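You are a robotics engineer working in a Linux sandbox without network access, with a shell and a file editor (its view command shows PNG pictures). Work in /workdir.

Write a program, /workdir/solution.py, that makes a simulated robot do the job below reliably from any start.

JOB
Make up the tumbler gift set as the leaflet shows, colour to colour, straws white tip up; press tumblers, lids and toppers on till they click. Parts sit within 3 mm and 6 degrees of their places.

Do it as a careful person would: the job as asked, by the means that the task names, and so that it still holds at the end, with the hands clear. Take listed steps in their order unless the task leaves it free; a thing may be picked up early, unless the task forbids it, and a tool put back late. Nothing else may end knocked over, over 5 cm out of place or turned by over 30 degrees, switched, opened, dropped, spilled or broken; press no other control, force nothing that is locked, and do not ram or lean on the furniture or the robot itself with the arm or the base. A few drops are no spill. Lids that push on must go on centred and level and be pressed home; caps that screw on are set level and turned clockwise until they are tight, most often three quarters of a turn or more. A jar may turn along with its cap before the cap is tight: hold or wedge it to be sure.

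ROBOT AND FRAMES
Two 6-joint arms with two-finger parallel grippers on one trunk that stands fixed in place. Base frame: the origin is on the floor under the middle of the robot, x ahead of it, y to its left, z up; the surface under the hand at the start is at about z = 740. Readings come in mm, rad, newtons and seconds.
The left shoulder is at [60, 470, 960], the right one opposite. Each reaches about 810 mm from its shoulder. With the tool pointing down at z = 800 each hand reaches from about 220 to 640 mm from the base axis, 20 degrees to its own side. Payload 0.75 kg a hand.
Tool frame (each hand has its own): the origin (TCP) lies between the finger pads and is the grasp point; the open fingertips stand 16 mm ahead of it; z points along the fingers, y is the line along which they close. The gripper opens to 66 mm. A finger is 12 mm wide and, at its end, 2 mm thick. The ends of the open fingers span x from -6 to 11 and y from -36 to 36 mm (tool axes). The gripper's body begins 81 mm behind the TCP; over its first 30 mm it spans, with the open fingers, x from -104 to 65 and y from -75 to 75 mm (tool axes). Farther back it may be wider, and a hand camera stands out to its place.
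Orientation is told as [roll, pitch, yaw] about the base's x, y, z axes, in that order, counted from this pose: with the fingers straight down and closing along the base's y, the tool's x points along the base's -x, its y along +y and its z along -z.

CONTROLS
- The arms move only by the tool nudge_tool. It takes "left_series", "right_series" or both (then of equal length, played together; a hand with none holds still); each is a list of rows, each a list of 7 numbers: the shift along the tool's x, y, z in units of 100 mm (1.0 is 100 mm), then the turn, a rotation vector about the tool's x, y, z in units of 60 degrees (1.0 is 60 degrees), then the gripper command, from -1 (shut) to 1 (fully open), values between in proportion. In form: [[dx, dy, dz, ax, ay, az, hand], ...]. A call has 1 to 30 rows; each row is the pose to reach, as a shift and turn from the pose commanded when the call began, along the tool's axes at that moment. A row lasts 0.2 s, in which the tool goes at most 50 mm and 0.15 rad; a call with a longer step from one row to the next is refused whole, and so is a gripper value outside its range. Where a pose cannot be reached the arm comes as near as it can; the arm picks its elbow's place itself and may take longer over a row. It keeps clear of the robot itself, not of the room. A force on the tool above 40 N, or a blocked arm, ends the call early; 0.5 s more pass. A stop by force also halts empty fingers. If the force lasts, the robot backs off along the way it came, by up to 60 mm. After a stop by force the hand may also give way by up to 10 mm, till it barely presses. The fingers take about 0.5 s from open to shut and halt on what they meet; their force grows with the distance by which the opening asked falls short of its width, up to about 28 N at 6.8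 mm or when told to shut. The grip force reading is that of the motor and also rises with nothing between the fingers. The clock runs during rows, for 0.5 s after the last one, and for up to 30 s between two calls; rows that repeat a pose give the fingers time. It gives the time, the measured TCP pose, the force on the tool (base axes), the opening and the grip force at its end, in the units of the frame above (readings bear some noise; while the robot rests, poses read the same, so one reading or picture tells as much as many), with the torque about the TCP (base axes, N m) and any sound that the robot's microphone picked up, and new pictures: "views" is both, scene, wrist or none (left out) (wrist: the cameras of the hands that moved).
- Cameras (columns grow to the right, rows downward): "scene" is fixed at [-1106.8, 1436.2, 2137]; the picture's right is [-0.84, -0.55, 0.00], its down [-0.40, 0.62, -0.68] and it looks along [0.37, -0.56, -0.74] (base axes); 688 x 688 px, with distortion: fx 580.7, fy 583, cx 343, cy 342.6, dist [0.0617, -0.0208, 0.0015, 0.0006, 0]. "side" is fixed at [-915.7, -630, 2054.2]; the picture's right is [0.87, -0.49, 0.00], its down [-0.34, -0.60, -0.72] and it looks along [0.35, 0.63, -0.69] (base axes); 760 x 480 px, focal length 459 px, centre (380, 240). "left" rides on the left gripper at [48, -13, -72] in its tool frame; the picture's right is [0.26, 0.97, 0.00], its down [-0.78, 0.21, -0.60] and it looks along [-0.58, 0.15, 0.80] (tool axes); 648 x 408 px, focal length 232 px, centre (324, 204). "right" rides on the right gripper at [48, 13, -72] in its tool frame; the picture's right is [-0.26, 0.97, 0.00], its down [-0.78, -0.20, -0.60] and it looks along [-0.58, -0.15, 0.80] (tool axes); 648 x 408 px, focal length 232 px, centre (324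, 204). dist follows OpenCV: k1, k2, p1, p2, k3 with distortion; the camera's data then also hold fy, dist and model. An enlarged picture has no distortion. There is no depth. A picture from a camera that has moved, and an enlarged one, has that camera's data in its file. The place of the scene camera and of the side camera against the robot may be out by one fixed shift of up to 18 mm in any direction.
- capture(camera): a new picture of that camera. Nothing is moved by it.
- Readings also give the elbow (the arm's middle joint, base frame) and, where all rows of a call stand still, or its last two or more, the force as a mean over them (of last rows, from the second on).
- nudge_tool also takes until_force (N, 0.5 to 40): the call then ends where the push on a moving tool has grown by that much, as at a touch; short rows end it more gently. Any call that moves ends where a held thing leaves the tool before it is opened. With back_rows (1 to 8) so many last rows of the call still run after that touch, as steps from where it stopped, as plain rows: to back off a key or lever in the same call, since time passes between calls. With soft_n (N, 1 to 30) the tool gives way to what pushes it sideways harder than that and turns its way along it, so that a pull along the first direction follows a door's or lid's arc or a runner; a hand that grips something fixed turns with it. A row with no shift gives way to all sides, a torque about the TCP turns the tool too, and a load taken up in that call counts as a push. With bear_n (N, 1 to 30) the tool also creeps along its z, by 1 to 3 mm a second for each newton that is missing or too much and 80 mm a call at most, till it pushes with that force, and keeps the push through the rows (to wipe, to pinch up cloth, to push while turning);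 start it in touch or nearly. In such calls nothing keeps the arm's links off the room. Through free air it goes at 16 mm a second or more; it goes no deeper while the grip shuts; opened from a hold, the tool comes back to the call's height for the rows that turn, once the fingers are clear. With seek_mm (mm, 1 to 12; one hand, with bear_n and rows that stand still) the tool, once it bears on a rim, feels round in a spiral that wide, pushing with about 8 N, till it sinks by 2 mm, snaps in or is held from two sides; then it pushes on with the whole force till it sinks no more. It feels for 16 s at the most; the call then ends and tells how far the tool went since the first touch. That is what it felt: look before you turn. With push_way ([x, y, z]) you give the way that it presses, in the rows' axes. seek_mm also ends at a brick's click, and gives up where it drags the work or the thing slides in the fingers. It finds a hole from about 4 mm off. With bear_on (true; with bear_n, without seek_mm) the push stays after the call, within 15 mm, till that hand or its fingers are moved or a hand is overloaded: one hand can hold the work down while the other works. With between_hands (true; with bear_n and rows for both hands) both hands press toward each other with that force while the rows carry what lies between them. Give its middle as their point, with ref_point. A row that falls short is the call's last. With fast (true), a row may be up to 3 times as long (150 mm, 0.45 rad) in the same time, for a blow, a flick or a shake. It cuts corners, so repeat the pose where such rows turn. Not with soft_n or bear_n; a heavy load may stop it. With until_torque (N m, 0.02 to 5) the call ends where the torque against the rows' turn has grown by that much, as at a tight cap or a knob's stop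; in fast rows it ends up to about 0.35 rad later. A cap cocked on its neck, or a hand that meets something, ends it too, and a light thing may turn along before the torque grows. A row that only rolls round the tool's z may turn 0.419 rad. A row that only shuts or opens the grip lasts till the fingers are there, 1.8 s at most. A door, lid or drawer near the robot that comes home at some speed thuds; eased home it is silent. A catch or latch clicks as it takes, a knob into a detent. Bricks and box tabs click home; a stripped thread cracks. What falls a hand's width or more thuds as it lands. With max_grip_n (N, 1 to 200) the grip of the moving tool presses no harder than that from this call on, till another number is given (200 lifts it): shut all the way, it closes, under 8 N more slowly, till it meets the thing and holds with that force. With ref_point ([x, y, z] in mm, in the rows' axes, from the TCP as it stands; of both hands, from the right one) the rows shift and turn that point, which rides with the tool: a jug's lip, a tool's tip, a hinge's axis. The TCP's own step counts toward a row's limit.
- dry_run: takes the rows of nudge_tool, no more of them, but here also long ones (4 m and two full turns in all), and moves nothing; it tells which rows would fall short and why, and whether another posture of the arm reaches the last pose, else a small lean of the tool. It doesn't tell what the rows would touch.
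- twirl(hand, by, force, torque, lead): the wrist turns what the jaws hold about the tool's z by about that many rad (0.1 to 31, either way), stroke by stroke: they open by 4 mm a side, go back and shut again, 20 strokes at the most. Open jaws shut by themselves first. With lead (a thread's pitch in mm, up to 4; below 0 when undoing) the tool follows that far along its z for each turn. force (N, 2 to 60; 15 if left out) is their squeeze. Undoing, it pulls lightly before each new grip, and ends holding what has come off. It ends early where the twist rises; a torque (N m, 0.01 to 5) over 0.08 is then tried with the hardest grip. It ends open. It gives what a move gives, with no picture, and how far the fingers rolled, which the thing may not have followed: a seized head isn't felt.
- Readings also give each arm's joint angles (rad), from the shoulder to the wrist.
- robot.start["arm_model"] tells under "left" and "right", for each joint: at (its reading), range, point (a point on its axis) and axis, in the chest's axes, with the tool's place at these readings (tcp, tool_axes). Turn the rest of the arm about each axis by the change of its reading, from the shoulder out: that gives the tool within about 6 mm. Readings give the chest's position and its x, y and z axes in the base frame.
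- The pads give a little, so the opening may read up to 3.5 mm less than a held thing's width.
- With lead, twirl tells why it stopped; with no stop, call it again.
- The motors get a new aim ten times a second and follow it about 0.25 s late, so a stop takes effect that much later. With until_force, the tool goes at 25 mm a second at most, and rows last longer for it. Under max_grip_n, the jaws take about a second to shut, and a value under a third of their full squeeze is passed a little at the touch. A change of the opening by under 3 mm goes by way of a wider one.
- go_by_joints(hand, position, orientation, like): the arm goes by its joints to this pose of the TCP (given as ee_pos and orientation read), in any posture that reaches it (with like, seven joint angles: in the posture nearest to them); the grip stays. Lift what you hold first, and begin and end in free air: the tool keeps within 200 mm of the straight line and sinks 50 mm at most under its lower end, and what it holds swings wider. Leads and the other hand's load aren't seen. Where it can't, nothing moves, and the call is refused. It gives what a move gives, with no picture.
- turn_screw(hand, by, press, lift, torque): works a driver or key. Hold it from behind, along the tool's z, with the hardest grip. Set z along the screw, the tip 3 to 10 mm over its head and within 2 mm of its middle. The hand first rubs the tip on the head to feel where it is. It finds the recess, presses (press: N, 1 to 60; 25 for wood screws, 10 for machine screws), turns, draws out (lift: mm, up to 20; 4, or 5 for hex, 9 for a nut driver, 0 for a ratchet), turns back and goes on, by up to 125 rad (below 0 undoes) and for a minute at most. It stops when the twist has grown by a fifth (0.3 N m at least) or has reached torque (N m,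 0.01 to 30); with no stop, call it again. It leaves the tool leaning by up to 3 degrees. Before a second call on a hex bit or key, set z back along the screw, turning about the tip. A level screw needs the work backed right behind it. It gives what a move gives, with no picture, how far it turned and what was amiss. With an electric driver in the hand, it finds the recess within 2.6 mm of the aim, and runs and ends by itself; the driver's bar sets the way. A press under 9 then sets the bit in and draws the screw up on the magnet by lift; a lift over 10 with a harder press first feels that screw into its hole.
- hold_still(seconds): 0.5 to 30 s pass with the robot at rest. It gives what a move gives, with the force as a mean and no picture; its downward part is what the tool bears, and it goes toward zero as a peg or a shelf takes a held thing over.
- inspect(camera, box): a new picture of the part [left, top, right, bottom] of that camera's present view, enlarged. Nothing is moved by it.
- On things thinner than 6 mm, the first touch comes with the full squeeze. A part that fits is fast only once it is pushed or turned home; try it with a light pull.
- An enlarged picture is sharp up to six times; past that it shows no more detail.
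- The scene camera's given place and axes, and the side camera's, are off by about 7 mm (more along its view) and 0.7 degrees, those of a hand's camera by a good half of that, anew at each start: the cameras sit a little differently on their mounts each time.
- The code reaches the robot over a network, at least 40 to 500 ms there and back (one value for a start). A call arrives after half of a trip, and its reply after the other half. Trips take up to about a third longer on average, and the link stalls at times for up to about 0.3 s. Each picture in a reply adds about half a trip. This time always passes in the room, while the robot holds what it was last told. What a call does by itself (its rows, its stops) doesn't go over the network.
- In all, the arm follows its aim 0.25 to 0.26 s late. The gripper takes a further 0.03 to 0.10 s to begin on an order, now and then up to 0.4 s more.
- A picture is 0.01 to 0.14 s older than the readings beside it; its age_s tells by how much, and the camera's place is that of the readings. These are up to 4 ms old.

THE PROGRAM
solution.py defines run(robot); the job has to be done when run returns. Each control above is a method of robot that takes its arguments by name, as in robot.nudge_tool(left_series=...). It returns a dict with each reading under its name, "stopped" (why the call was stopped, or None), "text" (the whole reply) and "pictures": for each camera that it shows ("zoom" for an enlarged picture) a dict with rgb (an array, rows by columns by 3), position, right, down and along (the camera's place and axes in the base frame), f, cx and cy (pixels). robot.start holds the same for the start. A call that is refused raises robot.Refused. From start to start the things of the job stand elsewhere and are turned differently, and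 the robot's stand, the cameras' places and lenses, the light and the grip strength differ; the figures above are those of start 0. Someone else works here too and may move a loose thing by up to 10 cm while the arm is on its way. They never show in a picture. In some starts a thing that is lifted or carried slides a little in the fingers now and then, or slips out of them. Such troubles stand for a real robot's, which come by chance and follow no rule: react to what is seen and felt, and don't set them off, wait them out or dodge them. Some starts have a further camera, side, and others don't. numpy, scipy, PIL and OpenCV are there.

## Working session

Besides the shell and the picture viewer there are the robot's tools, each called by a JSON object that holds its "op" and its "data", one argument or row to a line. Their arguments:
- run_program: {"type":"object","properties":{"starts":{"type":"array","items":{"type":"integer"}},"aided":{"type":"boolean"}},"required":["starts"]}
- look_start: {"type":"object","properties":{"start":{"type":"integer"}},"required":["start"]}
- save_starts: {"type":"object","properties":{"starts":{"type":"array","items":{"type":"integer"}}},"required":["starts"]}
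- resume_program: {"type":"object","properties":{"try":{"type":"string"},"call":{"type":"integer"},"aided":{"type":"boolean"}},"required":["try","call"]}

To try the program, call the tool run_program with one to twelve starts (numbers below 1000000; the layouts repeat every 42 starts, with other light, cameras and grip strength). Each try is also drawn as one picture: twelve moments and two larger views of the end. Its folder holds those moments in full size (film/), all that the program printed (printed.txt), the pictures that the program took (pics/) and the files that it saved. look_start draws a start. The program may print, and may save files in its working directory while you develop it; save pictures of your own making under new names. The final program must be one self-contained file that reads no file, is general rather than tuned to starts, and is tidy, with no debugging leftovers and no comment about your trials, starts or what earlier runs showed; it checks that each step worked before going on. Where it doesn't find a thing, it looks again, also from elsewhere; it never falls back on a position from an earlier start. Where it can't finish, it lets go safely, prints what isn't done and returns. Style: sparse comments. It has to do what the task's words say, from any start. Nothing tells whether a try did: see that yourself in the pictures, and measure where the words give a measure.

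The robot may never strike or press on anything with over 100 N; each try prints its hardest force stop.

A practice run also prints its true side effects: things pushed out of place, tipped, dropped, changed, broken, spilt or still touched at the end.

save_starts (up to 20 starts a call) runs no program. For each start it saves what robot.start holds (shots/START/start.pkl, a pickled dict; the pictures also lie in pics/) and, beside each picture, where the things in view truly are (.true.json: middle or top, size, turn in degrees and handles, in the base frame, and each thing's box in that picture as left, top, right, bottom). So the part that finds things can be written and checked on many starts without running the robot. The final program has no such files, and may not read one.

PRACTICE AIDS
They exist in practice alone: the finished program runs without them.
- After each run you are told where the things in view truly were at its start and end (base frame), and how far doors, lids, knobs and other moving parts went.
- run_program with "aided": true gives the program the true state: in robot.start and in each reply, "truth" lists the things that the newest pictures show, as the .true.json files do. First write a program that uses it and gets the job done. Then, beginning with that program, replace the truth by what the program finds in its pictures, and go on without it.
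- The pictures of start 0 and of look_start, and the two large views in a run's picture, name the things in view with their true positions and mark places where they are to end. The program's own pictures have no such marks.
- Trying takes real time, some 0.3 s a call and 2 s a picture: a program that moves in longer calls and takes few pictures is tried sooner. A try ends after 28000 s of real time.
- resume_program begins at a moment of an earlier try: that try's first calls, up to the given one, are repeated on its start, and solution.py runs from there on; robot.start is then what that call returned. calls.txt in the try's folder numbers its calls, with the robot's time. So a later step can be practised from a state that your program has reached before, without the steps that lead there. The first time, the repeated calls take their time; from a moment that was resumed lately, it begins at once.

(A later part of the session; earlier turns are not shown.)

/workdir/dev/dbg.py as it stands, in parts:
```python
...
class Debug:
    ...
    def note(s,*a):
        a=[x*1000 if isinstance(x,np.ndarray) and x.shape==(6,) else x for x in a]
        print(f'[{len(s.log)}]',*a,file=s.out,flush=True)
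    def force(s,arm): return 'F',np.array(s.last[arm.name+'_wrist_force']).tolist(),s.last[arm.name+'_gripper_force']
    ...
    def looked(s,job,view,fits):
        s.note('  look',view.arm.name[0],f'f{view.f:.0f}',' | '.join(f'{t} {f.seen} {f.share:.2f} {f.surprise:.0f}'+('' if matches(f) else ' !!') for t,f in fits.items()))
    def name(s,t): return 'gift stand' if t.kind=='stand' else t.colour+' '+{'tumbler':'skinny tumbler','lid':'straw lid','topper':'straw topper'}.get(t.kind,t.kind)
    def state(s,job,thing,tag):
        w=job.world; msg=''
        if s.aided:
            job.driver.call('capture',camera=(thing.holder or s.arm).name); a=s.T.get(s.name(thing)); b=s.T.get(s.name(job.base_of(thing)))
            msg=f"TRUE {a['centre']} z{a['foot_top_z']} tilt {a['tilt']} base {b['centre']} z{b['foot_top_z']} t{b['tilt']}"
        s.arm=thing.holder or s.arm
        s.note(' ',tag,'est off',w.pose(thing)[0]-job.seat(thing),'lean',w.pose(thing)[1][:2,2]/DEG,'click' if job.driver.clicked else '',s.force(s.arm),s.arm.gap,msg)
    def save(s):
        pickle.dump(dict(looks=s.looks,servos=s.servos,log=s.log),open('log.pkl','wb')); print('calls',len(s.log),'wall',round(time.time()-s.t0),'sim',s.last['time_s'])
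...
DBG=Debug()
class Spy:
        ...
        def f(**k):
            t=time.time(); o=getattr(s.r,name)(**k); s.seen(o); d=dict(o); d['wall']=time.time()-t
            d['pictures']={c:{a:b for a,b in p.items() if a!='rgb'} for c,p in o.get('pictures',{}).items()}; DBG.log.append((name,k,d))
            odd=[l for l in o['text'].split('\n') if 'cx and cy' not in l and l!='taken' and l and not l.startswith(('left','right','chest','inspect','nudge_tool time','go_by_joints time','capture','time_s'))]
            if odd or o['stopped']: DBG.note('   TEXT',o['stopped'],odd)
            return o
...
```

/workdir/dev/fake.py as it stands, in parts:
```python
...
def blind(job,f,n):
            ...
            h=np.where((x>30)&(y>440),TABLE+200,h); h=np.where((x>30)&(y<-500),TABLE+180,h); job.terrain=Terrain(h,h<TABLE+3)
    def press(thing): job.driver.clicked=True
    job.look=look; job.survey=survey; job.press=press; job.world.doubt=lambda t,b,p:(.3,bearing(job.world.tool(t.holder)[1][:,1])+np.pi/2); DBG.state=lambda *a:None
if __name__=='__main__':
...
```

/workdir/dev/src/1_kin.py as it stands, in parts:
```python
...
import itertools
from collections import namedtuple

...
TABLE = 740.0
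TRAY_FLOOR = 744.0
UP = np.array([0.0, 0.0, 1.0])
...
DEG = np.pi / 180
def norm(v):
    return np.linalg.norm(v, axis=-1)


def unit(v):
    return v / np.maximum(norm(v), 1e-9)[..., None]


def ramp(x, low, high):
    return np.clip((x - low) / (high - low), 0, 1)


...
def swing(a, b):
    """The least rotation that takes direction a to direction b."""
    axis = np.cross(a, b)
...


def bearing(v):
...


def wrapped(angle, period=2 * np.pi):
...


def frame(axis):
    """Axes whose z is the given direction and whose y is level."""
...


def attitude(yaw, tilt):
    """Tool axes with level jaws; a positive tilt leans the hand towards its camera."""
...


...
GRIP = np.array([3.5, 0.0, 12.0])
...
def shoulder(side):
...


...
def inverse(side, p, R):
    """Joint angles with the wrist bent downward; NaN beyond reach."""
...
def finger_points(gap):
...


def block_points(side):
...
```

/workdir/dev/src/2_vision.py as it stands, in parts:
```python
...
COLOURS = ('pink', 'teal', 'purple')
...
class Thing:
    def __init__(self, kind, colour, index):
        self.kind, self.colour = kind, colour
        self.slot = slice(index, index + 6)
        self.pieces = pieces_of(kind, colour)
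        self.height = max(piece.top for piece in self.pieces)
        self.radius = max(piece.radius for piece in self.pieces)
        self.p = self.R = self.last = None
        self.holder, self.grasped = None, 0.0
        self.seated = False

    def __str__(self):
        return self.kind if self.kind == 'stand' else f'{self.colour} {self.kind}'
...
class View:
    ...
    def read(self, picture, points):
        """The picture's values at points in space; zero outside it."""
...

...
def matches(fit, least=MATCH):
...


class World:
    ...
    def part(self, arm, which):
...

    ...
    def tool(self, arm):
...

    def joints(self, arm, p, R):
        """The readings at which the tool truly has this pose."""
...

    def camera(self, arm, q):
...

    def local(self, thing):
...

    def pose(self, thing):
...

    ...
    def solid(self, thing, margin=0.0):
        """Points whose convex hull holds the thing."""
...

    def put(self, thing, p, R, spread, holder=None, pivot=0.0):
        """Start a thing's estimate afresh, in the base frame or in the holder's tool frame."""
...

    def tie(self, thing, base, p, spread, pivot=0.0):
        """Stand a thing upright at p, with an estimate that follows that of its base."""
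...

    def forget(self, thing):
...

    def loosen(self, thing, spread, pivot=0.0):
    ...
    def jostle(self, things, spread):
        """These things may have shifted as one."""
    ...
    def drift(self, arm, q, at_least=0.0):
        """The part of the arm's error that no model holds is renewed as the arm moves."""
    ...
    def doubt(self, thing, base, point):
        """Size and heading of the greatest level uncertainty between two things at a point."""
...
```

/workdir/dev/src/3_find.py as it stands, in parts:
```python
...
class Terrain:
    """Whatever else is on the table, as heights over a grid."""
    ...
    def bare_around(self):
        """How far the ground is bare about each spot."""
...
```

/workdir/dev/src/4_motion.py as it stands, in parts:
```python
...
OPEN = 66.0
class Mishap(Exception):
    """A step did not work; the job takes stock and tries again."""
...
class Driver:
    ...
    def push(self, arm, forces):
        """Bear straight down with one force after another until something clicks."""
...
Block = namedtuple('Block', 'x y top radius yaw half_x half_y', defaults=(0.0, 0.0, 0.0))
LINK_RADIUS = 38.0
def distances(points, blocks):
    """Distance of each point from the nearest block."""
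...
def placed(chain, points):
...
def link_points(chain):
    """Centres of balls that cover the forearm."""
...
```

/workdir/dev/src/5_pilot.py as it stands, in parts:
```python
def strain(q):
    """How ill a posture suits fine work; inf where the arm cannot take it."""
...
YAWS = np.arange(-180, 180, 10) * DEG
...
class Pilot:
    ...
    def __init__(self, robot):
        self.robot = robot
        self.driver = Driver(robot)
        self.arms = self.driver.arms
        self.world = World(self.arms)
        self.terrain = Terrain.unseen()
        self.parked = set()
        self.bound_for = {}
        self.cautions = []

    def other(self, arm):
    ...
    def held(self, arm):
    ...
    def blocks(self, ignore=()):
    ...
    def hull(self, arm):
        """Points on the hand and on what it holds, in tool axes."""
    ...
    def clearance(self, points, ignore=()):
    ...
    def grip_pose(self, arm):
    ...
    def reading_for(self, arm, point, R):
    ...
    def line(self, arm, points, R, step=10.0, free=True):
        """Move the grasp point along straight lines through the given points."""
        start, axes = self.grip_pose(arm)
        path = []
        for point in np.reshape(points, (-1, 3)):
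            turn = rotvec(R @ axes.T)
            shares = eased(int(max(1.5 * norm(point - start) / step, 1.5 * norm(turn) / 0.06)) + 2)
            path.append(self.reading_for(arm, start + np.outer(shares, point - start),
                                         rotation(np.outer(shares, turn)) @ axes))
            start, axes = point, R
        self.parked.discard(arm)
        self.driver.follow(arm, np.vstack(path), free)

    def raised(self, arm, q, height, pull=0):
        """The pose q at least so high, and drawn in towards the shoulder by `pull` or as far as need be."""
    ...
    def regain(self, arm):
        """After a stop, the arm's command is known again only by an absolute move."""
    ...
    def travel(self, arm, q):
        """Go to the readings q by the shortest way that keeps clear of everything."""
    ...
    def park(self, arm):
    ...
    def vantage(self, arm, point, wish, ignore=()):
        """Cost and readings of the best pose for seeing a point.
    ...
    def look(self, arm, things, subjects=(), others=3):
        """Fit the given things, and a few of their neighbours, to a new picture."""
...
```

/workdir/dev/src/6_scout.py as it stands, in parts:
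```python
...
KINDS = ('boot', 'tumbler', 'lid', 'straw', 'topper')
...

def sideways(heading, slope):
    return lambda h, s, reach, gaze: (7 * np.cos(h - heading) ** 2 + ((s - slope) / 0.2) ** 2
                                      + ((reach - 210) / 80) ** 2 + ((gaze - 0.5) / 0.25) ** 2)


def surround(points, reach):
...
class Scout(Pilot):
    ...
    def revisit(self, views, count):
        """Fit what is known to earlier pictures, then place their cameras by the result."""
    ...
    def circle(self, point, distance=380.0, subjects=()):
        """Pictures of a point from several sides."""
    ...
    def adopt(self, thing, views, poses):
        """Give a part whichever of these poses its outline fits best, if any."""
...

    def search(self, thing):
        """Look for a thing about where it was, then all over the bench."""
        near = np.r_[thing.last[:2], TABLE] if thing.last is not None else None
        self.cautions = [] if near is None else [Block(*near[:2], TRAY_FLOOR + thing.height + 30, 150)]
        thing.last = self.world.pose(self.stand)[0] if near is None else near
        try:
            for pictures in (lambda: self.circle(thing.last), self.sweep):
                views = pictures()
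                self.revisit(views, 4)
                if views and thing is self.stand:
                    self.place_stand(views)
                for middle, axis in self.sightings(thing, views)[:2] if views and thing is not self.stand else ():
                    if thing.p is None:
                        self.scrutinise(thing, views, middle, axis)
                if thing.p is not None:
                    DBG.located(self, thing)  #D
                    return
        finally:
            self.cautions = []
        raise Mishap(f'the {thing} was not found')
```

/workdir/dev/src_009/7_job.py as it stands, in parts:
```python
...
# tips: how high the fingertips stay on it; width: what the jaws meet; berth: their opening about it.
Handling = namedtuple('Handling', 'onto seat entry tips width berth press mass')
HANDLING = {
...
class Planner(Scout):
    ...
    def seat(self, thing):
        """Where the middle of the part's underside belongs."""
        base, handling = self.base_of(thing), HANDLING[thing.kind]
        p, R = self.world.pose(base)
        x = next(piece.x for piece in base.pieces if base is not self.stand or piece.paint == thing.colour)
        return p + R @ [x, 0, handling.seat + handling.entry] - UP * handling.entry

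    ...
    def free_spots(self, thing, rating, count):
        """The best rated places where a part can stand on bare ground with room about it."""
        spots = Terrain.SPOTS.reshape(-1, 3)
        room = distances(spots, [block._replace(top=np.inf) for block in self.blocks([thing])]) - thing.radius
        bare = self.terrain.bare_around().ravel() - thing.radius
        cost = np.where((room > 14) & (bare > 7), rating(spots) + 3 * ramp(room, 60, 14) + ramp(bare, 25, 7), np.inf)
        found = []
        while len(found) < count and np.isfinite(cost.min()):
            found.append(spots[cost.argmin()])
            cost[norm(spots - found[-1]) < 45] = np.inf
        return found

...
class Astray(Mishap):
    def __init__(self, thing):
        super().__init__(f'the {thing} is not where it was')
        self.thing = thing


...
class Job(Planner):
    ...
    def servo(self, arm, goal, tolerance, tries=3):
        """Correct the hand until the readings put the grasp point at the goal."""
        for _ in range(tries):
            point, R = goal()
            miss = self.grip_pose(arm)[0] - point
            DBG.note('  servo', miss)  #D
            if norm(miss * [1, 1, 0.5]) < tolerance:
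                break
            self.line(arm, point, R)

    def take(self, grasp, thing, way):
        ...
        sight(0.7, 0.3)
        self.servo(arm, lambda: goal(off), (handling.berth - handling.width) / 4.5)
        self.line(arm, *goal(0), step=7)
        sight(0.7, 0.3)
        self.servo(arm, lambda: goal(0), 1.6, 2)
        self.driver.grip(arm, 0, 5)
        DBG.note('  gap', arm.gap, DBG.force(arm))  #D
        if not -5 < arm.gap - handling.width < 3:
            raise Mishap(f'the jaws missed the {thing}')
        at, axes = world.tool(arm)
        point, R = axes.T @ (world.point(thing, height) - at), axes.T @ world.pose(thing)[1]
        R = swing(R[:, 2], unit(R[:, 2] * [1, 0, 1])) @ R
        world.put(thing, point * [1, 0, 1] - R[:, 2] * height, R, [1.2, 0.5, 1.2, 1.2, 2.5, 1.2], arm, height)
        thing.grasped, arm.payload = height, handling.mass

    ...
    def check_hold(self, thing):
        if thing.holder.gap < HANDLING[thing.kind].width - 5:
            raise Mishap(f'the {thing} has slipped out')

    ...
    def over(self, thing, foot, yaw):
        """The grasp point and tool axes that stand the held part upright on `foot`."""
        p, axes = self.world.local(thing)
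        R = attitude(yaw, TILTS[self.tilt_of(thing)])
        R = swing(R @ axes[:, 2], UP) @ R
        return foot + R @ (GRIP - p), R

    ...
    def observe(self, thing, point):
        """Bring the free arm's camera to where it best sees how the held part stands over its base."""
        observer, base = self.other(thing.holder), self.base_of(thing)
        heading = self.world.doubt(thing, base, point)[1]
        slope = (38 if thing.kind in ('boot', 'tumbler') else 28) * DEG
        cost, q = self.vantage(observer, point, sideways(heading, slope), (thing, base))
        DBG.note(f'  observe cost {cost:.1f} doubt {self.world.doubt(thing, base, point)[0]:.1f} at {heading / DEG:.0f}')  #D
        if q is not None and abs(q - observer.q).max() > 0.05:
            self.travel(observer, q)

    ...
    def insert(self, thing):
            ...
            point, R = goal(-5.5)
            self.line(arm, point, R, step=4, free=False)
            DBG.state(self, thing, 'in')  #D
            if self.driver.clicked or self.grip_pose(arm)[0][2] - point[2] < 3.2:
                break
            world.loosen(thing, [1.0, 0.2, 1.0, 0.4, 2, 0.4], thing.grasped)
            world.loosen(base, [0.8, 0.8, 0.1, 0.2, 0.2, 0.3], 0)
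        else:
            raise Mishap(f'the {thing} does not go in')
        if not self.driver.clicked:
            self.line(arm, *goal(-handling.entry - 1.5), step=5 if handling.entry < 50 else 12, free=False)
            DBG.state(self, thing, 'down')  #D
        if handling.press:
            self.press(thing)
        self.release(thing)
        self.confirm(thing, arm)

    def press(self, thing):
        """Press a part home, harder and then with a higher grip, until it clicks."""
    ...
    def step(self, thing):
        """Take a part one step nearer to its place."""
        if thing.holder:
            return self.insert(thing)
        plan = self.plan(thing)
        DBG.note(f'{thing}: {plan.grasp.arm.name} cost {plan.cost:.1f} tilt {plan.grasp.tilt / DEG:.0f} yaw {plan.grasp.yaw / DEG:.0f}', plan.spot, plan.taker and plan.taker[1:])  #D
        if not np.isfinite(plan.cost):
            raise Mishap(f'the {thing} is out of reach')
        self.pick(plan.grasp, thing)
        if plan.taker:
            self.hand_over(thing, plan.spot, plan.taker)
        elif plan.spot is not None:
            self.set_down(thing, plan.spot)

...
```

```bash
cd /workdir/dev/src; rm 7_job.py
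cat > 7_plan.py <<'EOF'


# ---------------------------------------------------------------- choosing how to take hold

# seat: height of the part's underside on what takes it; entry: how far it goes into that;
# width: what the jaws meet; berth: their opening about it; press: the force that clicks it on;
# tips: how high the fingertips stay on a standing part; least: how high they must be to put it on;
# fallen: where along its axis a part that does not stand is gripped.
Handling = namedtuple('Handling', 'onto seat entry width berth press mass tips least fallen')
HANDLING = {
    'boot': Handling('stand', 22, 8, 60, 66, 0, 0.03, [14], 9, [13, 18]),
    'tumbler': Handling('boot', 4, 22, 53, 66, 16, 0.15, [104], 40, [45, 80]),
    'lid': Handling('tumbler', 122, 8, 54, 66, 16, 0.02, [10.8], 5.5, [13.2]),
    'straw': Handling('lid', -110, 128, 8, 30, 0, 0.0, [146, 106], 131, [150, 112]),
    'topper': Handling('straw', 155, 10, 23, 44, 12, 0.0, [11], 2, [16]),
}
TILTS = np.arange(-70, 70.1, 10) * DEG
ATTITUDES = Rotation.random(2500, random_state=0).as_matrix()

# A grip is the hand's tilt against the part's axis and the height of the grasp point on that axis.
Grips = namedtuple('Grips', 'tilt height')
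Hold = namedtuple('Hold', 'arm height R')
Plan = namedtuple('Plan', 'cost hold spot meeting taker', defaults=(None, None, None, None))


def overhang(tilt):
    """How far the fingertips reach below the grasp point."""
    return 4 * np.cos(tilt) + 5.5 * abs(np.sin(tilt))


def about_grip(points, R, height):
    """Points of a hand in the frame of the part that it holds."""
    return (points - GRIP) @ np.swapaxes(R, -1, -2) + UP * np.asarray(height)[..., None, None]


def grips_on(thing, standing=True):
    handling = HANDLING[thing.kind]
    choices = (TILTS, handling.tips) if standing else (YAWS, handling.fallen)
    tilt, height = (a.ravel() for a in np.meshgrid(*choices))
    height = height + standing * overhang(tilt)
    body = about_grip(block_points(1), attitude(0, tilt), height)
    beyond = abs(body[..., 2] - thing.height / 2) - thing.height / 2
    clear = np.maximum(norm(body[..., :2]) - thing.radius, beyond).min(1) > 12
    return Grips(tilt[clear], height[clear])


def grip_cost(thing, grips):
    """How ill each grip suits standing the part up and putting it on."""
    tilt = grips.tilt / DEG
    if thing.kind == 'straw':
        cost = np.where(tilt < 0, 2 + abs(tilt) / 25, ((tilt - 15) / 30) ** 2)
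    else:
        cost = ((tilt - 10) / 22) ** 2
    high = grips.height - overhang(grips.tilt) >= HANDLING[thing.kind].least
    return np.where(high & (abs(tilt) < (76 if thing.kind == 'straw' else 66)), cost, np.inf)


def rise(point, R, gap, floor):
    """How far a grasp point must be raised for the fingertips to stay on top of the floor."""
    return np.maximum(floor - 0.7 - point[..., 2] - (R[..., 2, :] @ (finger_points(gap)[:20] - GRIP).T).min(-1), 0)


class Planner(Scout):
    """Picks the arm and its grip for each part, and a change of grip where one will not do."""

    def base_of(self, thing):
        return self.stand if thing.kind == 'boot' else self.parts[HANDLING[thing.kind].onto, thing.colour]

    def mouth(self, thing):
        """The middle of the opening or tip at which the part goes onto its base."""
        base, handling = self.base_of(thing), HANDLING[thing.kind]
        p, R = self.world.pose(base)
        x = next(piece.x for piece in base.pieces if base is not self.stand or piece.paint == thing.colour)
        return p + R @ [x, 0, handling.seat + handling.entry]

    def seat(self, thing):
        """Where the middle of the part's underside belongs."""
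        return self.mouth(thing) - UP * HANDLING[thing.kind].entry

    def grip_of(self, thing):
        p, R = self.world.local(thing)
        return Grips(np.array([np.arctan2(-R[0, 2], -R[2, 2])]), np.array([(GRIP - p) @ R[:, 2]]))

    def awkwardness(self, arm, points, R, gap, lifts, ignore):
        """Cost of each grasp point and attitude of the hand; inf where it cannot be taken."""
        cost = np.zeros(R.shape[:-2])
        for lift in lifts:
            q = self.world.joints(arm, points + lift - R @ GRIP, R)
            effort = strain(q)
            fit = np.isfinite(cost + effort)
            cost[~fit] = np.inf
            if not fit.any():
                break
            chain = self.world.chain(arm, q[fit])
            fingers, body, links = placed(chain, finger_points(gap)), placed(chain, arm.body), link_points(chain)
            near = distances(fingers, self.blocks(ignore)).min(-1)
            rest = np.minimum(self.clearance(body, [t for t in ignore if not t.seated]).min(-1),
                              self.clearance(links).min(-1) - LINK_RADIUS)
            tight = (8 * ramp(near, 10, 1) ** 2 + 10 * ramp(rest, 22, 4) ** 2
                     + 4 * ramp(self.terrain.clearance(fingers).min(-1), 6, -12)
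                     + 8 * ramp(self.terrain.clearance(body).min(-1), 25, -25))
            cost[fit] = np.where((near > 1) & (rest > 4), np.maximum(cost[fit], effort[fit] + tight), np.inf)
        return cost

    def ground_costs(self, arm, thing, grips, foot, axes=np.eye(3), floor=0.0):
        """Costs, by grip and yaw, of holding a part that rests with these axes on `foot`."""
        berth = HANDLING[thing.kind].berth
        R = axes @ attitude(YAWS, grips.tilt[:, None])
        points = foot + axes[:, 2] * grips.height[:, None, None]
        raised = rise(points, R, berth, floor)
        cost = self.awkwardness(arm, points + raised[..., None] * UP, R, berth, (0, 50 * UP), (thing,))
        return np.where((raised < 3) & (abs(R[..., 2, 1]) < 0.2), cost + raised + 8 * abs(R[..., 2, 1]), np.inf)

    def seat_costs(self, arm, thing, grips):
        handling = HANDLING[thing.kind]
        ignore = (thing,) if thing.kind == 'boot' else (thing, self.base_of(thing))
        return self.awkwardness(arm, self.seat(thing) + UP * grips.height[:, None, None],
                                attitude(YAWS, grips.tilt[:, None]), min(handling.width + 12, OPEN),
                                (0, (handling.entry + 28) * UP), ignore)

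    def choices(self, thing, ignore=()):
        """The grips to be had on a part as it lies or is held, and for each arm their costs and holds."""
        if thing.holder:
            grips = self.grip_of(thing)
            return grips, {arm: (np.array([0 if arm is thing.holder else np.inf]), [None]) for arm in self.arms}
        foot, R = self.world.pose(thing)
        standing = R[2, 2] > np.cos(15 * DEG)
        grips, axes, options = grips_on(thing, standing), np.eye(3) if standing else frame(R[:, 2]), {}
        foot = foot + (R[:, 2] - axes[:, 2]) * grips.height[0]
        R = axes @ attitude(YAWS, grips.tilt[:, None])
        for arm in self.arms:
            costs = self.ground_costs(arm, thing, grips, foot, axes, self.world.solid(thing)[:, 2].min())
            for hold in thing.tried:
                costs += 2.5 * (hold.arm is arm) * ramp((R * hold.R).sum((-1, -2)), 2.4, 3)
            options[arm] = costs.min(1), [Hold(arm, grips.height[i], R[i, k]) for i, k in enumerate(costs.argmin(1))]
        return grips, options

    def free_spots(self, thing, rating, count):
        """The best rated places where a part can stand on bare ground with room about it."""
        spots = Terrain.SPOTS.reshape(-1, 3)
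        room = distances(spots, [block._replace(top=np.inf) for block in self.blocks([thing])]) - thing.radius
        bare = self.terrain.bare_around().ravel() - thing.radius
        cost = np.where((room > 14) & (bare > 7), rating(spots) + 3 * ramp(room, 60, 14) + ramp(bare, 25, 7), np.inf)
        found = []
        while len(found) < count and np.isfinite(cost.min()):
            found.append(spots[cost.argmin()])
            cost[norm(spots - found[-1]) < 45] = np.inf
        return found

    def plan(self, thing):
        grips, options = self.choices(thing)
        plans = []
        for arm, (costs, holds) in options.items():
            total = costs + self.seat_costs(arm, thing, grips).min(1) + grip_cost(thing, grips)
            plans.append(Plan(total.min(), holds[total.argmin()]))
        fresh = grips_on(thing)
        for detours, beyond in ((self.relays, 8), (self.handovers, 8 if thing.kind == 'straw' else 22)):
            if min(plan.cost for plan in plans) > beyond + 4 * thing.counts['regrips']:
                onward = {arm: self.seat_costs(arm, thing, fresh).min(1) + grip_cost(thing, fresh) for arm in self.arms}
                plans += [plan._replace(cost=plan.cost + 4 * thing.counts['regrips'])
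                          for plan in detours(thing, grips, options, onward)]
        best = min(plans, key=lambda plan: plan.cost)
        if not np.isfinite(best.cost):
            raise Mishap(f'the {thing} is out of reach')
        return best

    def relays(self, thing, grips, options, onward):
        """Plans that stand the part on the bench on the way and take it anew."""
        if thing.kind == 'straw':
            return []
        leaning = grip_cost(thing, grips)
        first = min(self.arms, key=lambda arm: (options[arm][0] + leaning).min())
        second = min(self.arms, key=lambda arm: onward[arm].min())
        costs, holds = options[first]

        def stretch(spots):
            return sum(np.maximum(norm((spots - shoulder(arm.side))[:, :2]) - 530, 0) ** 2 for arm in (first, second)) / 3000

        plans = []
        for spot in self.free_spots(thing, stretch, 8 * np.isfinite(costs + leaning).any()):
            out = costs + leaning + self.ground_costs(first, thing, grips, spot).min(1)
            on = (onward[second] + self.ground_costs(second, thing, grips_on(thing), spot).min(1)).min()
            plans.append(Plan(2 + max(out.min(), on) + 0.4 * min(out.min(), on), holds[out.argmin()], spot))
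        return plans

    def handovers(self, thing, grips, options, onward):
        """Plans that pass the part from hand to hand in the air."""
        plans, fresh = [], grips_on(thing)
        for giver, (costs, holds) in options.items():
            taker = self.other(giver)
            later = np.minimum(onward[taker], 14 + np.minimum(grip_cost(thing, fresh), 4))
            meetings = self.meetings(giver, thing) if np.isfinite(costs).any() else None
            for i in np.argsort(costs)[:min(np.isfinite(costs).sum(), 16)]:
                given = Grips(grips.tilt[i], grips.height[i])
                pairs = self.crowding(giver, thing, given, fresh) + later[:, None]
                plan = self.meet(giver, thing, given, fresh, pairs, *meetings)
                plans.append(plan._replace(cost=2 + 0.5 * costs[i] + plan.cost, hold=holds[i]))
        return plans

    def meetings(self, giver, thing):
        """Costs, grasp points and attitudes with which an arm can hold a part out to the other."""
        spots = np.array(list(itertools.product((300, 380, 460), (-70, 0, 70), (850, 930, 1030))), float)
        room = np.minimum(self.clearance(spots, [thing]), self.terrain.clearance(spots))
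        cost = np.where(room > 55, (spots[:, 2] - 850) / 120, np.inf)[:, None]
        cost = cost + 0.6 * strain(inverse(giver.side, spots[:, None] - ATTITUDES @ GRIP, ATTITUDES))
        spot, turn = np.nonzero(cost < 5)
        keep = np.random.default_rng(0).permutation(len(spot))[:1500]
        spots, R = spots[spot[keep]], ATTITUDES[turn[keep]]
        cost = 0.6 * self.awkwardness(giver, spots, R, HANDLING[thing.kind].berth, (0,), [thing]) + (spots[:, 2] - 850) / 120
        return cost[cost < 6], spots[cost < 6], R[cost < 6]

    def crowding(self, giver, thing, given, fresh):
        """Cost of a second hand on a held part, by its grip and its yaw about the part."""
        fingers, taker = finger_points(HANDLING[thing.kind].berth), self.other(giver)
        trees = [cKDTree(about_grip(points, attitude(0, given.tilt), given.height)) for points in (fingers, giver.body)]
        R, spare = attitude(YAWS, fresh.tilt[:, None]), np.inf
        for points, margins in ((fingers, (8, 20)), (taker.body, (20, 26))):
            points = about_grip(points, R, fresh.height[:, None])
            for tree, margin in zip(trees, margins):
                spare = np.minimum(spare, tree.query(points, distance_upper_bound=margin + 12)[0].min(-1) - margin)
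        return np.where(spare > 0, 4 * ramp(spare, 12, 0), np.inf)

    def meet(self, giver, thing, given, fresh, pairs, costs, spots, R):
        """The best meeting of the hands for one grip of the giver."""
        taker, berth = self.other(giver), HANDLING[thing.kind].berth
        grip, yaw = np.unravel_index(np.argsort(pairs, axis=None)[:min(np.isfinite(pairs).sum(), 40)], pairs.shape)
        if not len(grip) or not len(costs):
            return Plan(np.inf)
        axes = (R @ attitude(0, given.tilt).T)[:, None]
        points = spots[:, None] + axes[..., 2] * (fresh.height[grip] - given.height)[:, None]
        taking = axes @ attitude(YAWS[yaw], fresh.tilt[grip])
        ends = spots[:, None] + axes[..., 2] * (np.linspace(0, thing.height, 5) - given.height)[:, None]
        costs = costs + 10 * ramp(self.clearance(ends, [thing]).min(1) - thing.radius, 30, 0)
        costs = costs[:, None] + pairs[grip, yaw]
        rough = costs + 0.6 * strain(inverse(taker.side, points - taking @ GRIP, taking))
        best = np.unravel_index(np.argsort(rough, axis=None)[:60], rough.shape)
        total = costs[best] + 0.6 * self.awkwardness(taker, points[best], taking[best], berth,
                                                     (0, -70 * taking[best][..., 2]), [thing])
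        i, k = (index[total.argmin()] for index in best)
        return Plan(total.min(), meeting=(spots[i], R[i]), taker=Hold(taker, fresh.height[grip[k]], taking[i, k]))
EOF
cat > 8_job.py <<'EOF'


# ---------------------------------------------------------------- handling a part


class Astray(Mishap):
    def __init__(self, thing):
        super().__init__(f'the {thing} is not where it was')
        self.thing = thing


def about(point, reach):
    return [point + [x, y, 0] for x, y in ((reach, 0), (-reach, 0), (0, reach), (0, -reach))]


class Handler(Planner):
    """Takes, passes on, puts on and lets go of parts, checking each move by eye."""

    def span(self, thing, low, high, margin):
        ends = [self.world.point(thing, z) for z in (max(low, 0), min(high, thing.height))]
        across = self.world.pose(thing)[1][:, :2].T * (thing.radius + margin)
        return [end + way * side for end in ends for side in across for way in (1, -1)]

    def servo(self, arm, goal, tolerance, tries=3):
        """Correct the hand until the readings put the grasp point at the goal."""
        for _ in range(tries):
            point, R = goal()
            miss = self.grip_pose(arm)[0] - point
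            DBG.note('  servo', miss)  #D
            if norm(miss * [1, 1, 0.5]) < tolerance:
                break
            self.line(arm, point, R)

    def take(self, hold, thing):
        """Close in on a part, watching it, and grip it."""
        world, arm, handling = self.world, hold.arm, HANDLING[thing.kind]
        way = -hold.R[:, 2] if thing.holder else unit(UP - hold.R[:, 1] * hold.R[2, 1])
        tips = (finger_points(handling.berth) - GRIP) @ hold.R.T + world.point(thing, hold.height)
        off = np.clip((world.solid(thing) @ way).max() - (tips @ way).min() + 5, 15, 70)

        def goal(distance):
            point, axis, jaws = world.point(thing, hold.height), world.pose(thing)[1][:, 2], hold.R[:, 1]
            skew = axis @ jaws
            R = swing(jaws, unit(jaws - axis * skew * (abs(skew) > 3 * DEG))) @ hold.R
            floor = 0 if thing.holder else world.solid(thing)[:, 2].min()
            return point + UP * rise(point, R, handling.berth, floor) + distance * way, R

        def sight(spread, lean):
            if not thing.holder:
                turn = 0 if world.pose(thing)[1][2, 2] > 0.9 else 1.5 * lean
                world.loosen(thing, [spread, spread, 0.2 * spread, lean, lean, turn], hold.height)
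            reach = thing.height if turn_over(thing) else 50
            subjects = self.span(thing, hold.height - reach, thing.height, 8 + 2 * spread)
            if not matches(self.look(arm, [thing], subjects)[thing]):
                raise Astray(thing)

        def turn_over(thing):
            return world.pose(thing)[1][2, 2] < 0.9

        thing.tried.append(hold)
        arm.jaws = handling.berth
        self.travel(arm, self.reading_for(arm, *goal(off + 28)))
        sight(3.0, 3.0 if thing.kind in ('lid', 'topper') else 0.7)
        self.retreats[arm] = goal(off + 20)[0]
        self.line(arm, *goal(off))
        sight(0.7, 0.3)
        self.servo(arm, lambda: goal(off), (handling.berth - handling.width) / 4.5)
        self.line(arm, *goal(0), step=7)
        sight(0.7, 0.3)
        self.servo(arm, lambda: goal(0), 1.6, 2)
        self.driver.grip(arm, 0, 5)
        DBG.note('  gap', arm.gap, DBG.force(arm))  #D
        if not -5 < arm.gap - handling.width < 3:
            raise Mishap(f'the jaws missed the {thing}')
        at, axes = world.tool(arm)
        point, R = axes.T @ (world.point(thing, hold.height) - at), axes.T @ world.pose(thing)[1]
        R = swing(R[:, 2], unit(R[:, 2] * [1, 0, 1])) @ R
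        spread = [1.2, 0.5, 1.2, 1.2, 2.5, 1.2]
        world.put(thing, point * [1, 0, 1] - R[:, 2] * hold.height, R, spread, arm, hold.height)
        thing.grasped, arm.payload = hold.height, handling.mass
        thing.tried.pop()

    def check_hold(self, thing):
        if thing.holder.gap < HANDLING[thing.kind].width - 5:
            raise Mishap(f'the {thing} has slipped out')

    def pick(self, hold, thing):
        arm = hold.arm
        lift = 48 if thing.kind == 'straw' and self.world.pose(thing)[1][2, 2] > 0.9 else 28
        self.park(self.other(arm))
        self.take(hold, thing)
        self.driver.clicked = False
        point, R = self.grip_pose(arm)
        self.retreats[arm] = point + UP * lift
        self.line(arm, point + UP * lift, R, free=False)
        self.check_hold(thing)
        self.look(arm, [thing])

    def over(self, thing, foot, yaw):
        """The grasp point and tool axes that stand the held part upright on `foot`."""
        p, axes = self.world.local(thing)
        R = attitude(yaw, self.grip_of(thing).tilt[0])
        R = swing(R @ axes[:, 2], UP) @ R
        return foot + R @ (GRIP - p), R

    def release(self, thing):
        arm, (p, R) = thing.holder, self.world.pose(thing)
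        self.driver.grip(arm, HANDLING[thing.kind].width + 16)
        self.world.put(thing, p, R, [1.5, 1.5, 2.0, 1.0, 1.0, 0])
        arm.payload = 0.0
        point, axes = self.grip_pose(arm)
        self.retreats[arm] = np.r_[point[:2], self.world.solid(thing)[:, 2].max() + 32]
        self.regain(arm)
        self.line(arm, self.retreats[arm], axes, free=False)

    def set_down(self, thing, spot):
        world, arm = self.world, thing.holder
        yaw = YAWS[self.ground_costs(arm, thing, self.grip_of(thing), spot).argmin()]
        self.park(self.other(arm))
        self.travel(arm, self.reading_for(arm, *self.over(thing, spot + 36 * UP, yaw)))
        self.check_hold(thing)
        world.loosen(thing, [1.0, 0.2, 1.0, 0.4, 1.5, 0.4], thing.grasped)
        self.look(arm, [thing])
        self.retreats[arm] = self.grip_pose(arm)[0]
        self.line(arm, *self.over(thing, spot - 2 * UP, yaw), step=6, free=False)
        self.release(thing)
        world.put(thing, np.r_[world.pose(thing)[0][:2], spot[2]], np.eye(3), [2, 2, 2, 1, 1, 0])
        if not matches(self.look(arm, [thing])[thing]):
            raise Astray(thing)

    def put_aside(self, thing):
        """Let go of a part that cannot go on now: stand it on free ground, or else lower it as it is held."""
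        arm, grip, here = thing.holder, self.grip_of(thing), self.world.pose(thing)[0]
        spots = self.free_spots(thing, lambda spots: norm(spots - (here + shoulder(arm.side)) / 2) / 100, 6)
        places = [self.world.pose(socket)[0] for socket in self.sockets.values()
                  if socket.p is not None and socket.colour == thing.colour] if thing.kind == 'straw' else spots
        for spot in places:
            if np.isfinite(self.ground_costs(arm, thing, grip, spot).min()):
                return self.set_down(thing, spot)
        for spot in spots[:1]:
            R = attitude(bearing(spot - shoulder(arm.side)), 0)
            point = spot + UP * (3 - ((self.hull(arm) - GRIP) @ R[2]).min())
            self.travel(arm, self.reading_for(arm, point + 40 * UP, R))
            self.line(arm, point, R, step=6, free=False)
        self.release(thing)
        self.world.forget(thing)

    def hand_over(self, thing, meeting, hold):
        giver, handling = thing.holder, HANDLING[thing.kind]
        self.park(hold.arm)
        self.travel(giver, self.reading_for(giver, *meeting))
        self.check_hold(thing)
        self.world.loosen(thing, [1, 0.3, 1, 0.5, 3, 0.5], thing.grasped)
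        self.look(giver, [thing])
        self.take(hold, thing)
        del self.retreats[hold.arm]
        point, R = self.grip_pose(giver)
        self.retreats[giver] = point - 70 * R[:, 2]
        giver.payload = 0.0
        self.driver.grip(giver, handling.berth + 6)
        self.line(giver, self.retreats[giver], R, free=False)
        self.check_hold(thing)
        self.look(hold.arm, [thing])

    def observe(self, thing, avoid):
        """Bring the free arm's camera to where it best sees how the held part stands over its base."""
        observer, base, point = self.other(thing.holder), self.base_of(thing), self.mouth(thing) + 8 * UP
        heading = self.world.doubt(thing, base, point)[1]
        slope = (38 if thing.kind in ('boot', 'tumbler') else 28) * DEG
        cost, q = self.vantage(observer, point, sideways(heading, slope, avoid), (thing, base))
        DBG.note(f'  observe cost {cost:.1f} doubt {self.world.doubt(thing, base, point)[0]:.1f} at {heading / DEG:.0f}')  #D
        if q is not None:
            avoid.append(bearing(point - self.world.camera(observer, q)[0]))
            if abs(q - observer.q).max() > 0.05:
                self.travel(observer, q)

    def watchers(self, arm):
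        return [each for each in (arm, self.other(arm)) if each not in self.parked]

    def sight(self, thing):
        """See the held part and its base with both cameras; tell whether all that was seen fitted."""
        base, mouth = self.base_of(thing), self.mouth(thing)
        self.check_hold(thing)
        subjects = self.span(thing, 0, 50 if thing.kind == 'straw' else thing.height, 6)
        subjects += about(mouth, max(thing.radius, base.radius) + 8) + about(mouth - 35 * UP, 8)
        fits = [self.look(arm, [base, thing], subjects) for arm in self.watchers(thing.holder)]
        for each in (base, thing):
            seen = [fit[each] for fit in fits if fit[each].seen >= 15]
            if seen and not any(map(matches, seen)):
                raise Astray(each)
        return all(map(matches, fits[-1].values()))

    def unsettle(self, thing, spread):
        """What a part goes onto may have shifted a little."""
        below = [self.parts[kind, thing.colour] for kind in KINDS[:KINDS.index(thing.kind)]]
        self.world.jostle(below or [self.stand], spread)
        self.world.loosen(self.base_of(thing), np.array([0.3, 0.3, 0.1, 0.15, 0.15, 0.3]) * spread)
        if thing.kind == 'topper':
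            self.world.loosen(below[-1], [0, 0, 0, spread, spread, 0], 120)

    def insert(self, thing):
        """Line the held part up over its base with both cameras, and put it on."""
        world, arm, handling, base = self.world, thing.holder, HANDLING[thing.kind], self.base_of(thing)
        yaw = YAWS[self.seat_costs(arm, thing, self.grip_of(thing)).argmin()]

        def goal(lift):
            return self.over(thing, self.mouth(thing) + UP * lift, yaw)

        def line_up():
            self.bound_for = {arm: [self.reading_for(arm, *goal(-share * handling.entry)) for share in (0.5, 1)]}
            try:
                for _ in range(3):
                    self.observe(thing, thing.vantages)
                    if self.sight(thing) and world.doubt(thing, base, self.mouth(thing))[0] < 0.85:
                        break
            finally:
                self.bound_for = {}

        self.park(self.other(arm))
        self.travel(arm, self.reading_for(arm, *goal(26)))
        self.retreats[arm] = goal(26)[0]
        for attempt in range(3):
            world.loosen(thing, np.array([1.0, 0.2, 1.0, 0.4, 1.5, 0.4]) * (1 + thing.counts['mishaps'] / 2), thing.grasped)
            self.unsettle(thing, 0.8)
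            if attempt:
                self.line(arm, *goal(16), step=7, free=False)
            self.look(arm, [base, thing])
            if attempt != 1:
                line_up()
            self.line(arm, *goal(9), step=7)
            self.sight(thing)
            self.line(arm, *goal(3.5), step=5)
            self.servo(arm, lambda: goal(3.5), 1.1, 4)
            DBG.state(self, thing, 'above')  #D
            point, R = goal(-5.5)
            self.line(arm, point, R, step=4, free=False)
            DBG.state(self, thing, 'in')  #D
            if self.driver.clicked or self.grip_pose(arm)[0][2] - point[2] < 3.2:
                return self.send_home(thing, yaw)
        raise Mishap(f'the {thing} does not go in')

    def send_home(self, thing, yaw):
        """Lower a part that has entered, press it until it clicks, and let go of it centred."""
        arm, handling = thing.holder, HANDLING[thing.kind]
        if not self.driver.clicked:
            point, R = self.over(thing, self.seat(thing) - 1.5 * UP, yaw)
            self.line(arm, point, R, step=5 if handling.entry < 50 else 12, free=False)
            DBG.state(self, thing, 'down')  #D
        if handling.press and not self.driver.clicked:
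            thing.counts['pushes'] += 1
            self.driver.push(arm, handling.press * np.array([0.6, 1, 1.5]))
            DBG.state(self, thing, 'pressed')  #D
        if handling.press:
            level = self.grip_pose(arm)[0][2] + 0.3
            point, R = self.over(thing, self.centre(thing), yaw)
            self.line(arm, np.r_[point[:2], level], R, free=False)
        self.release(thing)
        self.unsettle(thing, 0.8)
        self.settle(thing, 2.0, 2.5)
        subjects = self.span(thing, handling.entry, thing.height, 10) + about(self.mouth(thing) - 30 * UP, 10)
        fits = [self.look(each, [self.base_of(thing), thing], subjects)[thing] for each in self.watchers(arm)]
        DBG.state(self, thing, 'left')  #D
        if not any(map(matches, fits)):
            raise Astray(thing)

    def reseat(self, thing):
        """Take hold of a part that is on its base but not right, and send it home again."""
        grips = grips_on(thing)
        costs = {arm: self.seat_costs(arm, thing, grips) + grip_cost(thing, grips)[:, None] for arm in self.arms}
        arm = min(self.arms, key=lambda arm: costs[arm].min())
        i, k = np.unravel_index(costs[arm].argmin(), costs[arm].shape)
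        thing.counts['reseats'] += 1
        self.park(self.other(arm))
        self.take(Hold(arm, grips.height[i], attitude(YAWS[k], grips.tilt[i])), thing)
        self.send_home(thing, YAWS[k])

    def centre(self, thing):
        """The part's seat, or for a topper where that is when its straw stands upright."""
        seat = self.seat(thing)
        return np.r_[self.mouth(self.base_of(thing))[:2], seat[2]] if thing.kind == 'topper' else seat

    def settle(self, thing, slack, lean):
        entry = HANDLING[thing.kind].entry
        self.world.tie(thing, self.base_of(thing), self.seat(thing), [slack, slack, slack, lean, lean, 0], entry)


# ---------------------------------------------------------------- the job


class Job(Handler):
    """Works through the parts in the leaflet's order, taking stock after every mishap."""

    def __init__(self, robot):
        super().__init__(robot)
        self.upset = self.suspect = False

    def misfit(self, thing):
        """How far a part is beside and above its seat, and how far it leans."""
        p, R = self.world.pose(thing)
        high = p[2] - self.seat(thing)[2]
        off = p + R[:, 2] * max(HANDLING[thing.kind].entry - high, 0) - self.mouth(thing)
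        return norm(off[:2]), high, np.arccos(np.clip(R[2, 2], -1, 1)) / DEG

    def entered(self, thing):
        aside, high, lean = self.misfit(thing)
        if self.driver.clicked:
            return aside < 15 and abs(high) < 15 and lean < 30
        return aside < 3.5 and -5 < high < HANDLING[thing.kind].entry - 2 and lean < 12

    def is_home(self, thing):
        aside, high, lean = self.misfit(thing)
        DBG.note(f'home? {thing} aside {aside:.1f} high {high:.1f} lean {lean:.1f}', self.driver.clicked, self.world.point(thing, thing.height / 2) - self.centre(thing))  #D
        if self.driver.clicked:
            off = self.world.point(thing, thing.height / 2) - self.centre(thing)
            return thing.kind != 'topper' or norm(off[:2]) < 1.9 or thing.counts['reseats'] > 1
        if HANDLING[thing.kind].press:
            return thing.counts['pushes'] > 1 and aside < 2 and high < 1.2 and lean < 3
        return aside < 2.5 and high < 2.8 and (lean < 4.5 or thing.kind == 'straw')

    def locate(self, thing):
        """Find a part again: on its base if it was last there, else on the bench."""
        middle = self.seat(thing) + UP * thing.height / 2
        if thing.last is not None and norm((thing.last - middle)[:2]) < 25:
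            top = middle + UP * max(thing.height / 2 - 40, 0)
            views = self.circle(top, 230, surround(top, thing.radius + 45))
            self.unsettle(thing, 1.5)
            self.revisit(views, 4)
            self.adopt(thing, views, [(1, middle + lift * UP, UP) for lift in (0, 8)])
            DBG.located(self, thing)  #D
        if thing.p is None:
            self.search(thing)

    def step(self, thing):
        """Take a part one step nearer to its place."""
        if thing.p is None:
            return self.locate(thing)
        if not thing.holder and self.entered(thing):
            if self.is_home(thing):
                return self.accept(thing)
            if self.driver.clicked or thing.kind == 'straw' or thing.counts['pushes'] < 2 and thing.kind != 'boot':
                return self.reseat(thing)
        plan = self.plan(thing)
        DBG.plan(self, thing, plan)  #D
        if not thing.holder:
            self.pick(plan.hold, thing)
        elif plan.taker:
            thing.counts['regrips'] += 1
            self.hand_over(thing, plan.meeting, plan.taker)
        elif plan.spot is not None:
            thing.counts['regrips'] += 1
            self.set_down(thing, plan.spot)
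        else:
            self.insert(thing)

    def accept(self, thing):
        if thing.kind not in ('straw', 'topper'):
            self.settle(thing, 0.6 if thing.kind == 'boot' else 0.3, 0.3)
        thing.seated = True

    def review(self):
        """Look the stand and all that is on it over from several sides, and give up what is not there."""
        world, stand = self.world, self.stand
        seated = [thing for thing in self.parts.values() if thing.seated]
        points = np.vstack([world.solid(thing) for thing in [stand] + seated])
        views = self.circle((points.min(0) + points.max(0)) / 2, 340, points)

        def missing(thing):
            fits = []
            for view in views:
                world.drift(view.arm, view.q, 400)
                fits.append(world.fit(view, thing))
            DBG.note(f'  review {thing}', [f'{f.seen} {f.share:.2f} {f.surprise:.0f}' for f in fits])  #D
            return any(fit.seen >= 15 for fit in fits) and not any(map(matches, fits))

        world.jostle([stand] + seated, 2.0)
        if missing(stand) and all(missing(thing) for thing in seated if thing.kind in ('boot', 'tumbler')):
            self.follow_stand(seated)
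            return
        for thing in seated:
            if not (thing.kind == 'boot' or self.base_of(thing).seated) or missing(thing):
                print(f'the {thing} is not seen in its place')
                world.forget(thing)

    def follow_stand(self, seated):
        """Find the stand anew, and what was on it with it."""
        tops = max([TABLE + 30] + [self.world.solid(thing)[:, 2].max() for thing in seated])
        before = self.stand.p, self.stand.R
        for thing in [self.stand] + seated:
            self.world.forget(thing)
        try:
            self.search(self.stand, tops)
        finally:
            if self.stand.p is None:
                self.stand.p, self.stand.R = before
            for thing in seated:
                self.settle(thing, 1.0, 1.0)
                thing.seated = True

    def take_stock(self):
        """After a mishap: open the hands that hold nothing loose, and draw them back."""
        for arm in sorted(self.arms, key=lambda arm: self.held(arm) is not None):
            thing = self.held(arm)
            if thing and arm.gap < HANDLING[thing.kind].width - 5:
                DBG.note(f'dropped {thing}', self.world.pose(thing)[0])  #D
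                self.world.forget(thing)
                arm.payload = 0.0
            elif thing and self.driver.clicked:
                self.release(thing)
            if not self.held(arm) and arm.jaws < arm.gap + 3:
                self.driver.grip(arm, arm.gap + 16)
            self.regain(arm)
            if arm in self.retreats:
                self.line(arm, self.retreats.pop(arm), self.grip_pose(arm)[1], free=False)

    def next_part(self):
        for kind in KINDS:
            things = [thing for colour in COLOURS for thing in [self.parts[kind, colour]]
                      if not thing.seated and (kind == 'boot' or self.base_of(thing).seated)
                      and thing.counts['steps'] < 30 and thing.counts['mishaps'] < 7]
            if things:
                return max(things, key=lambda thing: (
                    thing.counts['steps'], min(norm(self.seat(thing) - shoulder(side)) for side in (-1, 1))))

    def attempt(self, action, thing=None):
        """Run an action, after putting right what the last one left; tell whether it went through."""
        try:
            if self.upset:
                self.upset = False
                self.take_stock()
            for arm in self.arms:
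                if self.held(arm) not in (None, thing):
                    self.put_aside(self.held(arm))
            if self.suspect:
                self.suspect = False
                self.review()
            else:
                action()
            return True
        except (Mishap, ValueError) as mishap:
            print(mishap)
            DBG.mishap(thing, mishap)  #D
            self.upset = True
            if isinstance(mishap, Astray) and not mishap.thing.holder:
                self.suspect = mishap.thing.seated or mishap.thing is self.stand
                if not self.suspect:
                    self.world.forget(mishap.thing)
            return False

    def assemble(self):
        for _ in range(2):
            if self.stand.p is None:
                self.attempt(self.survey)
        for _ in range(2 * (self.stand.p is not None)):
            while thing := self.next_part():
                self.driver.clicked = thing.clicked
                thing.counts['steps'] += 1
                thing.counts['mishaps'] += not self.attempt(lambda: self.step(thing), thing)
                thing.clicked = self.driver.clicked
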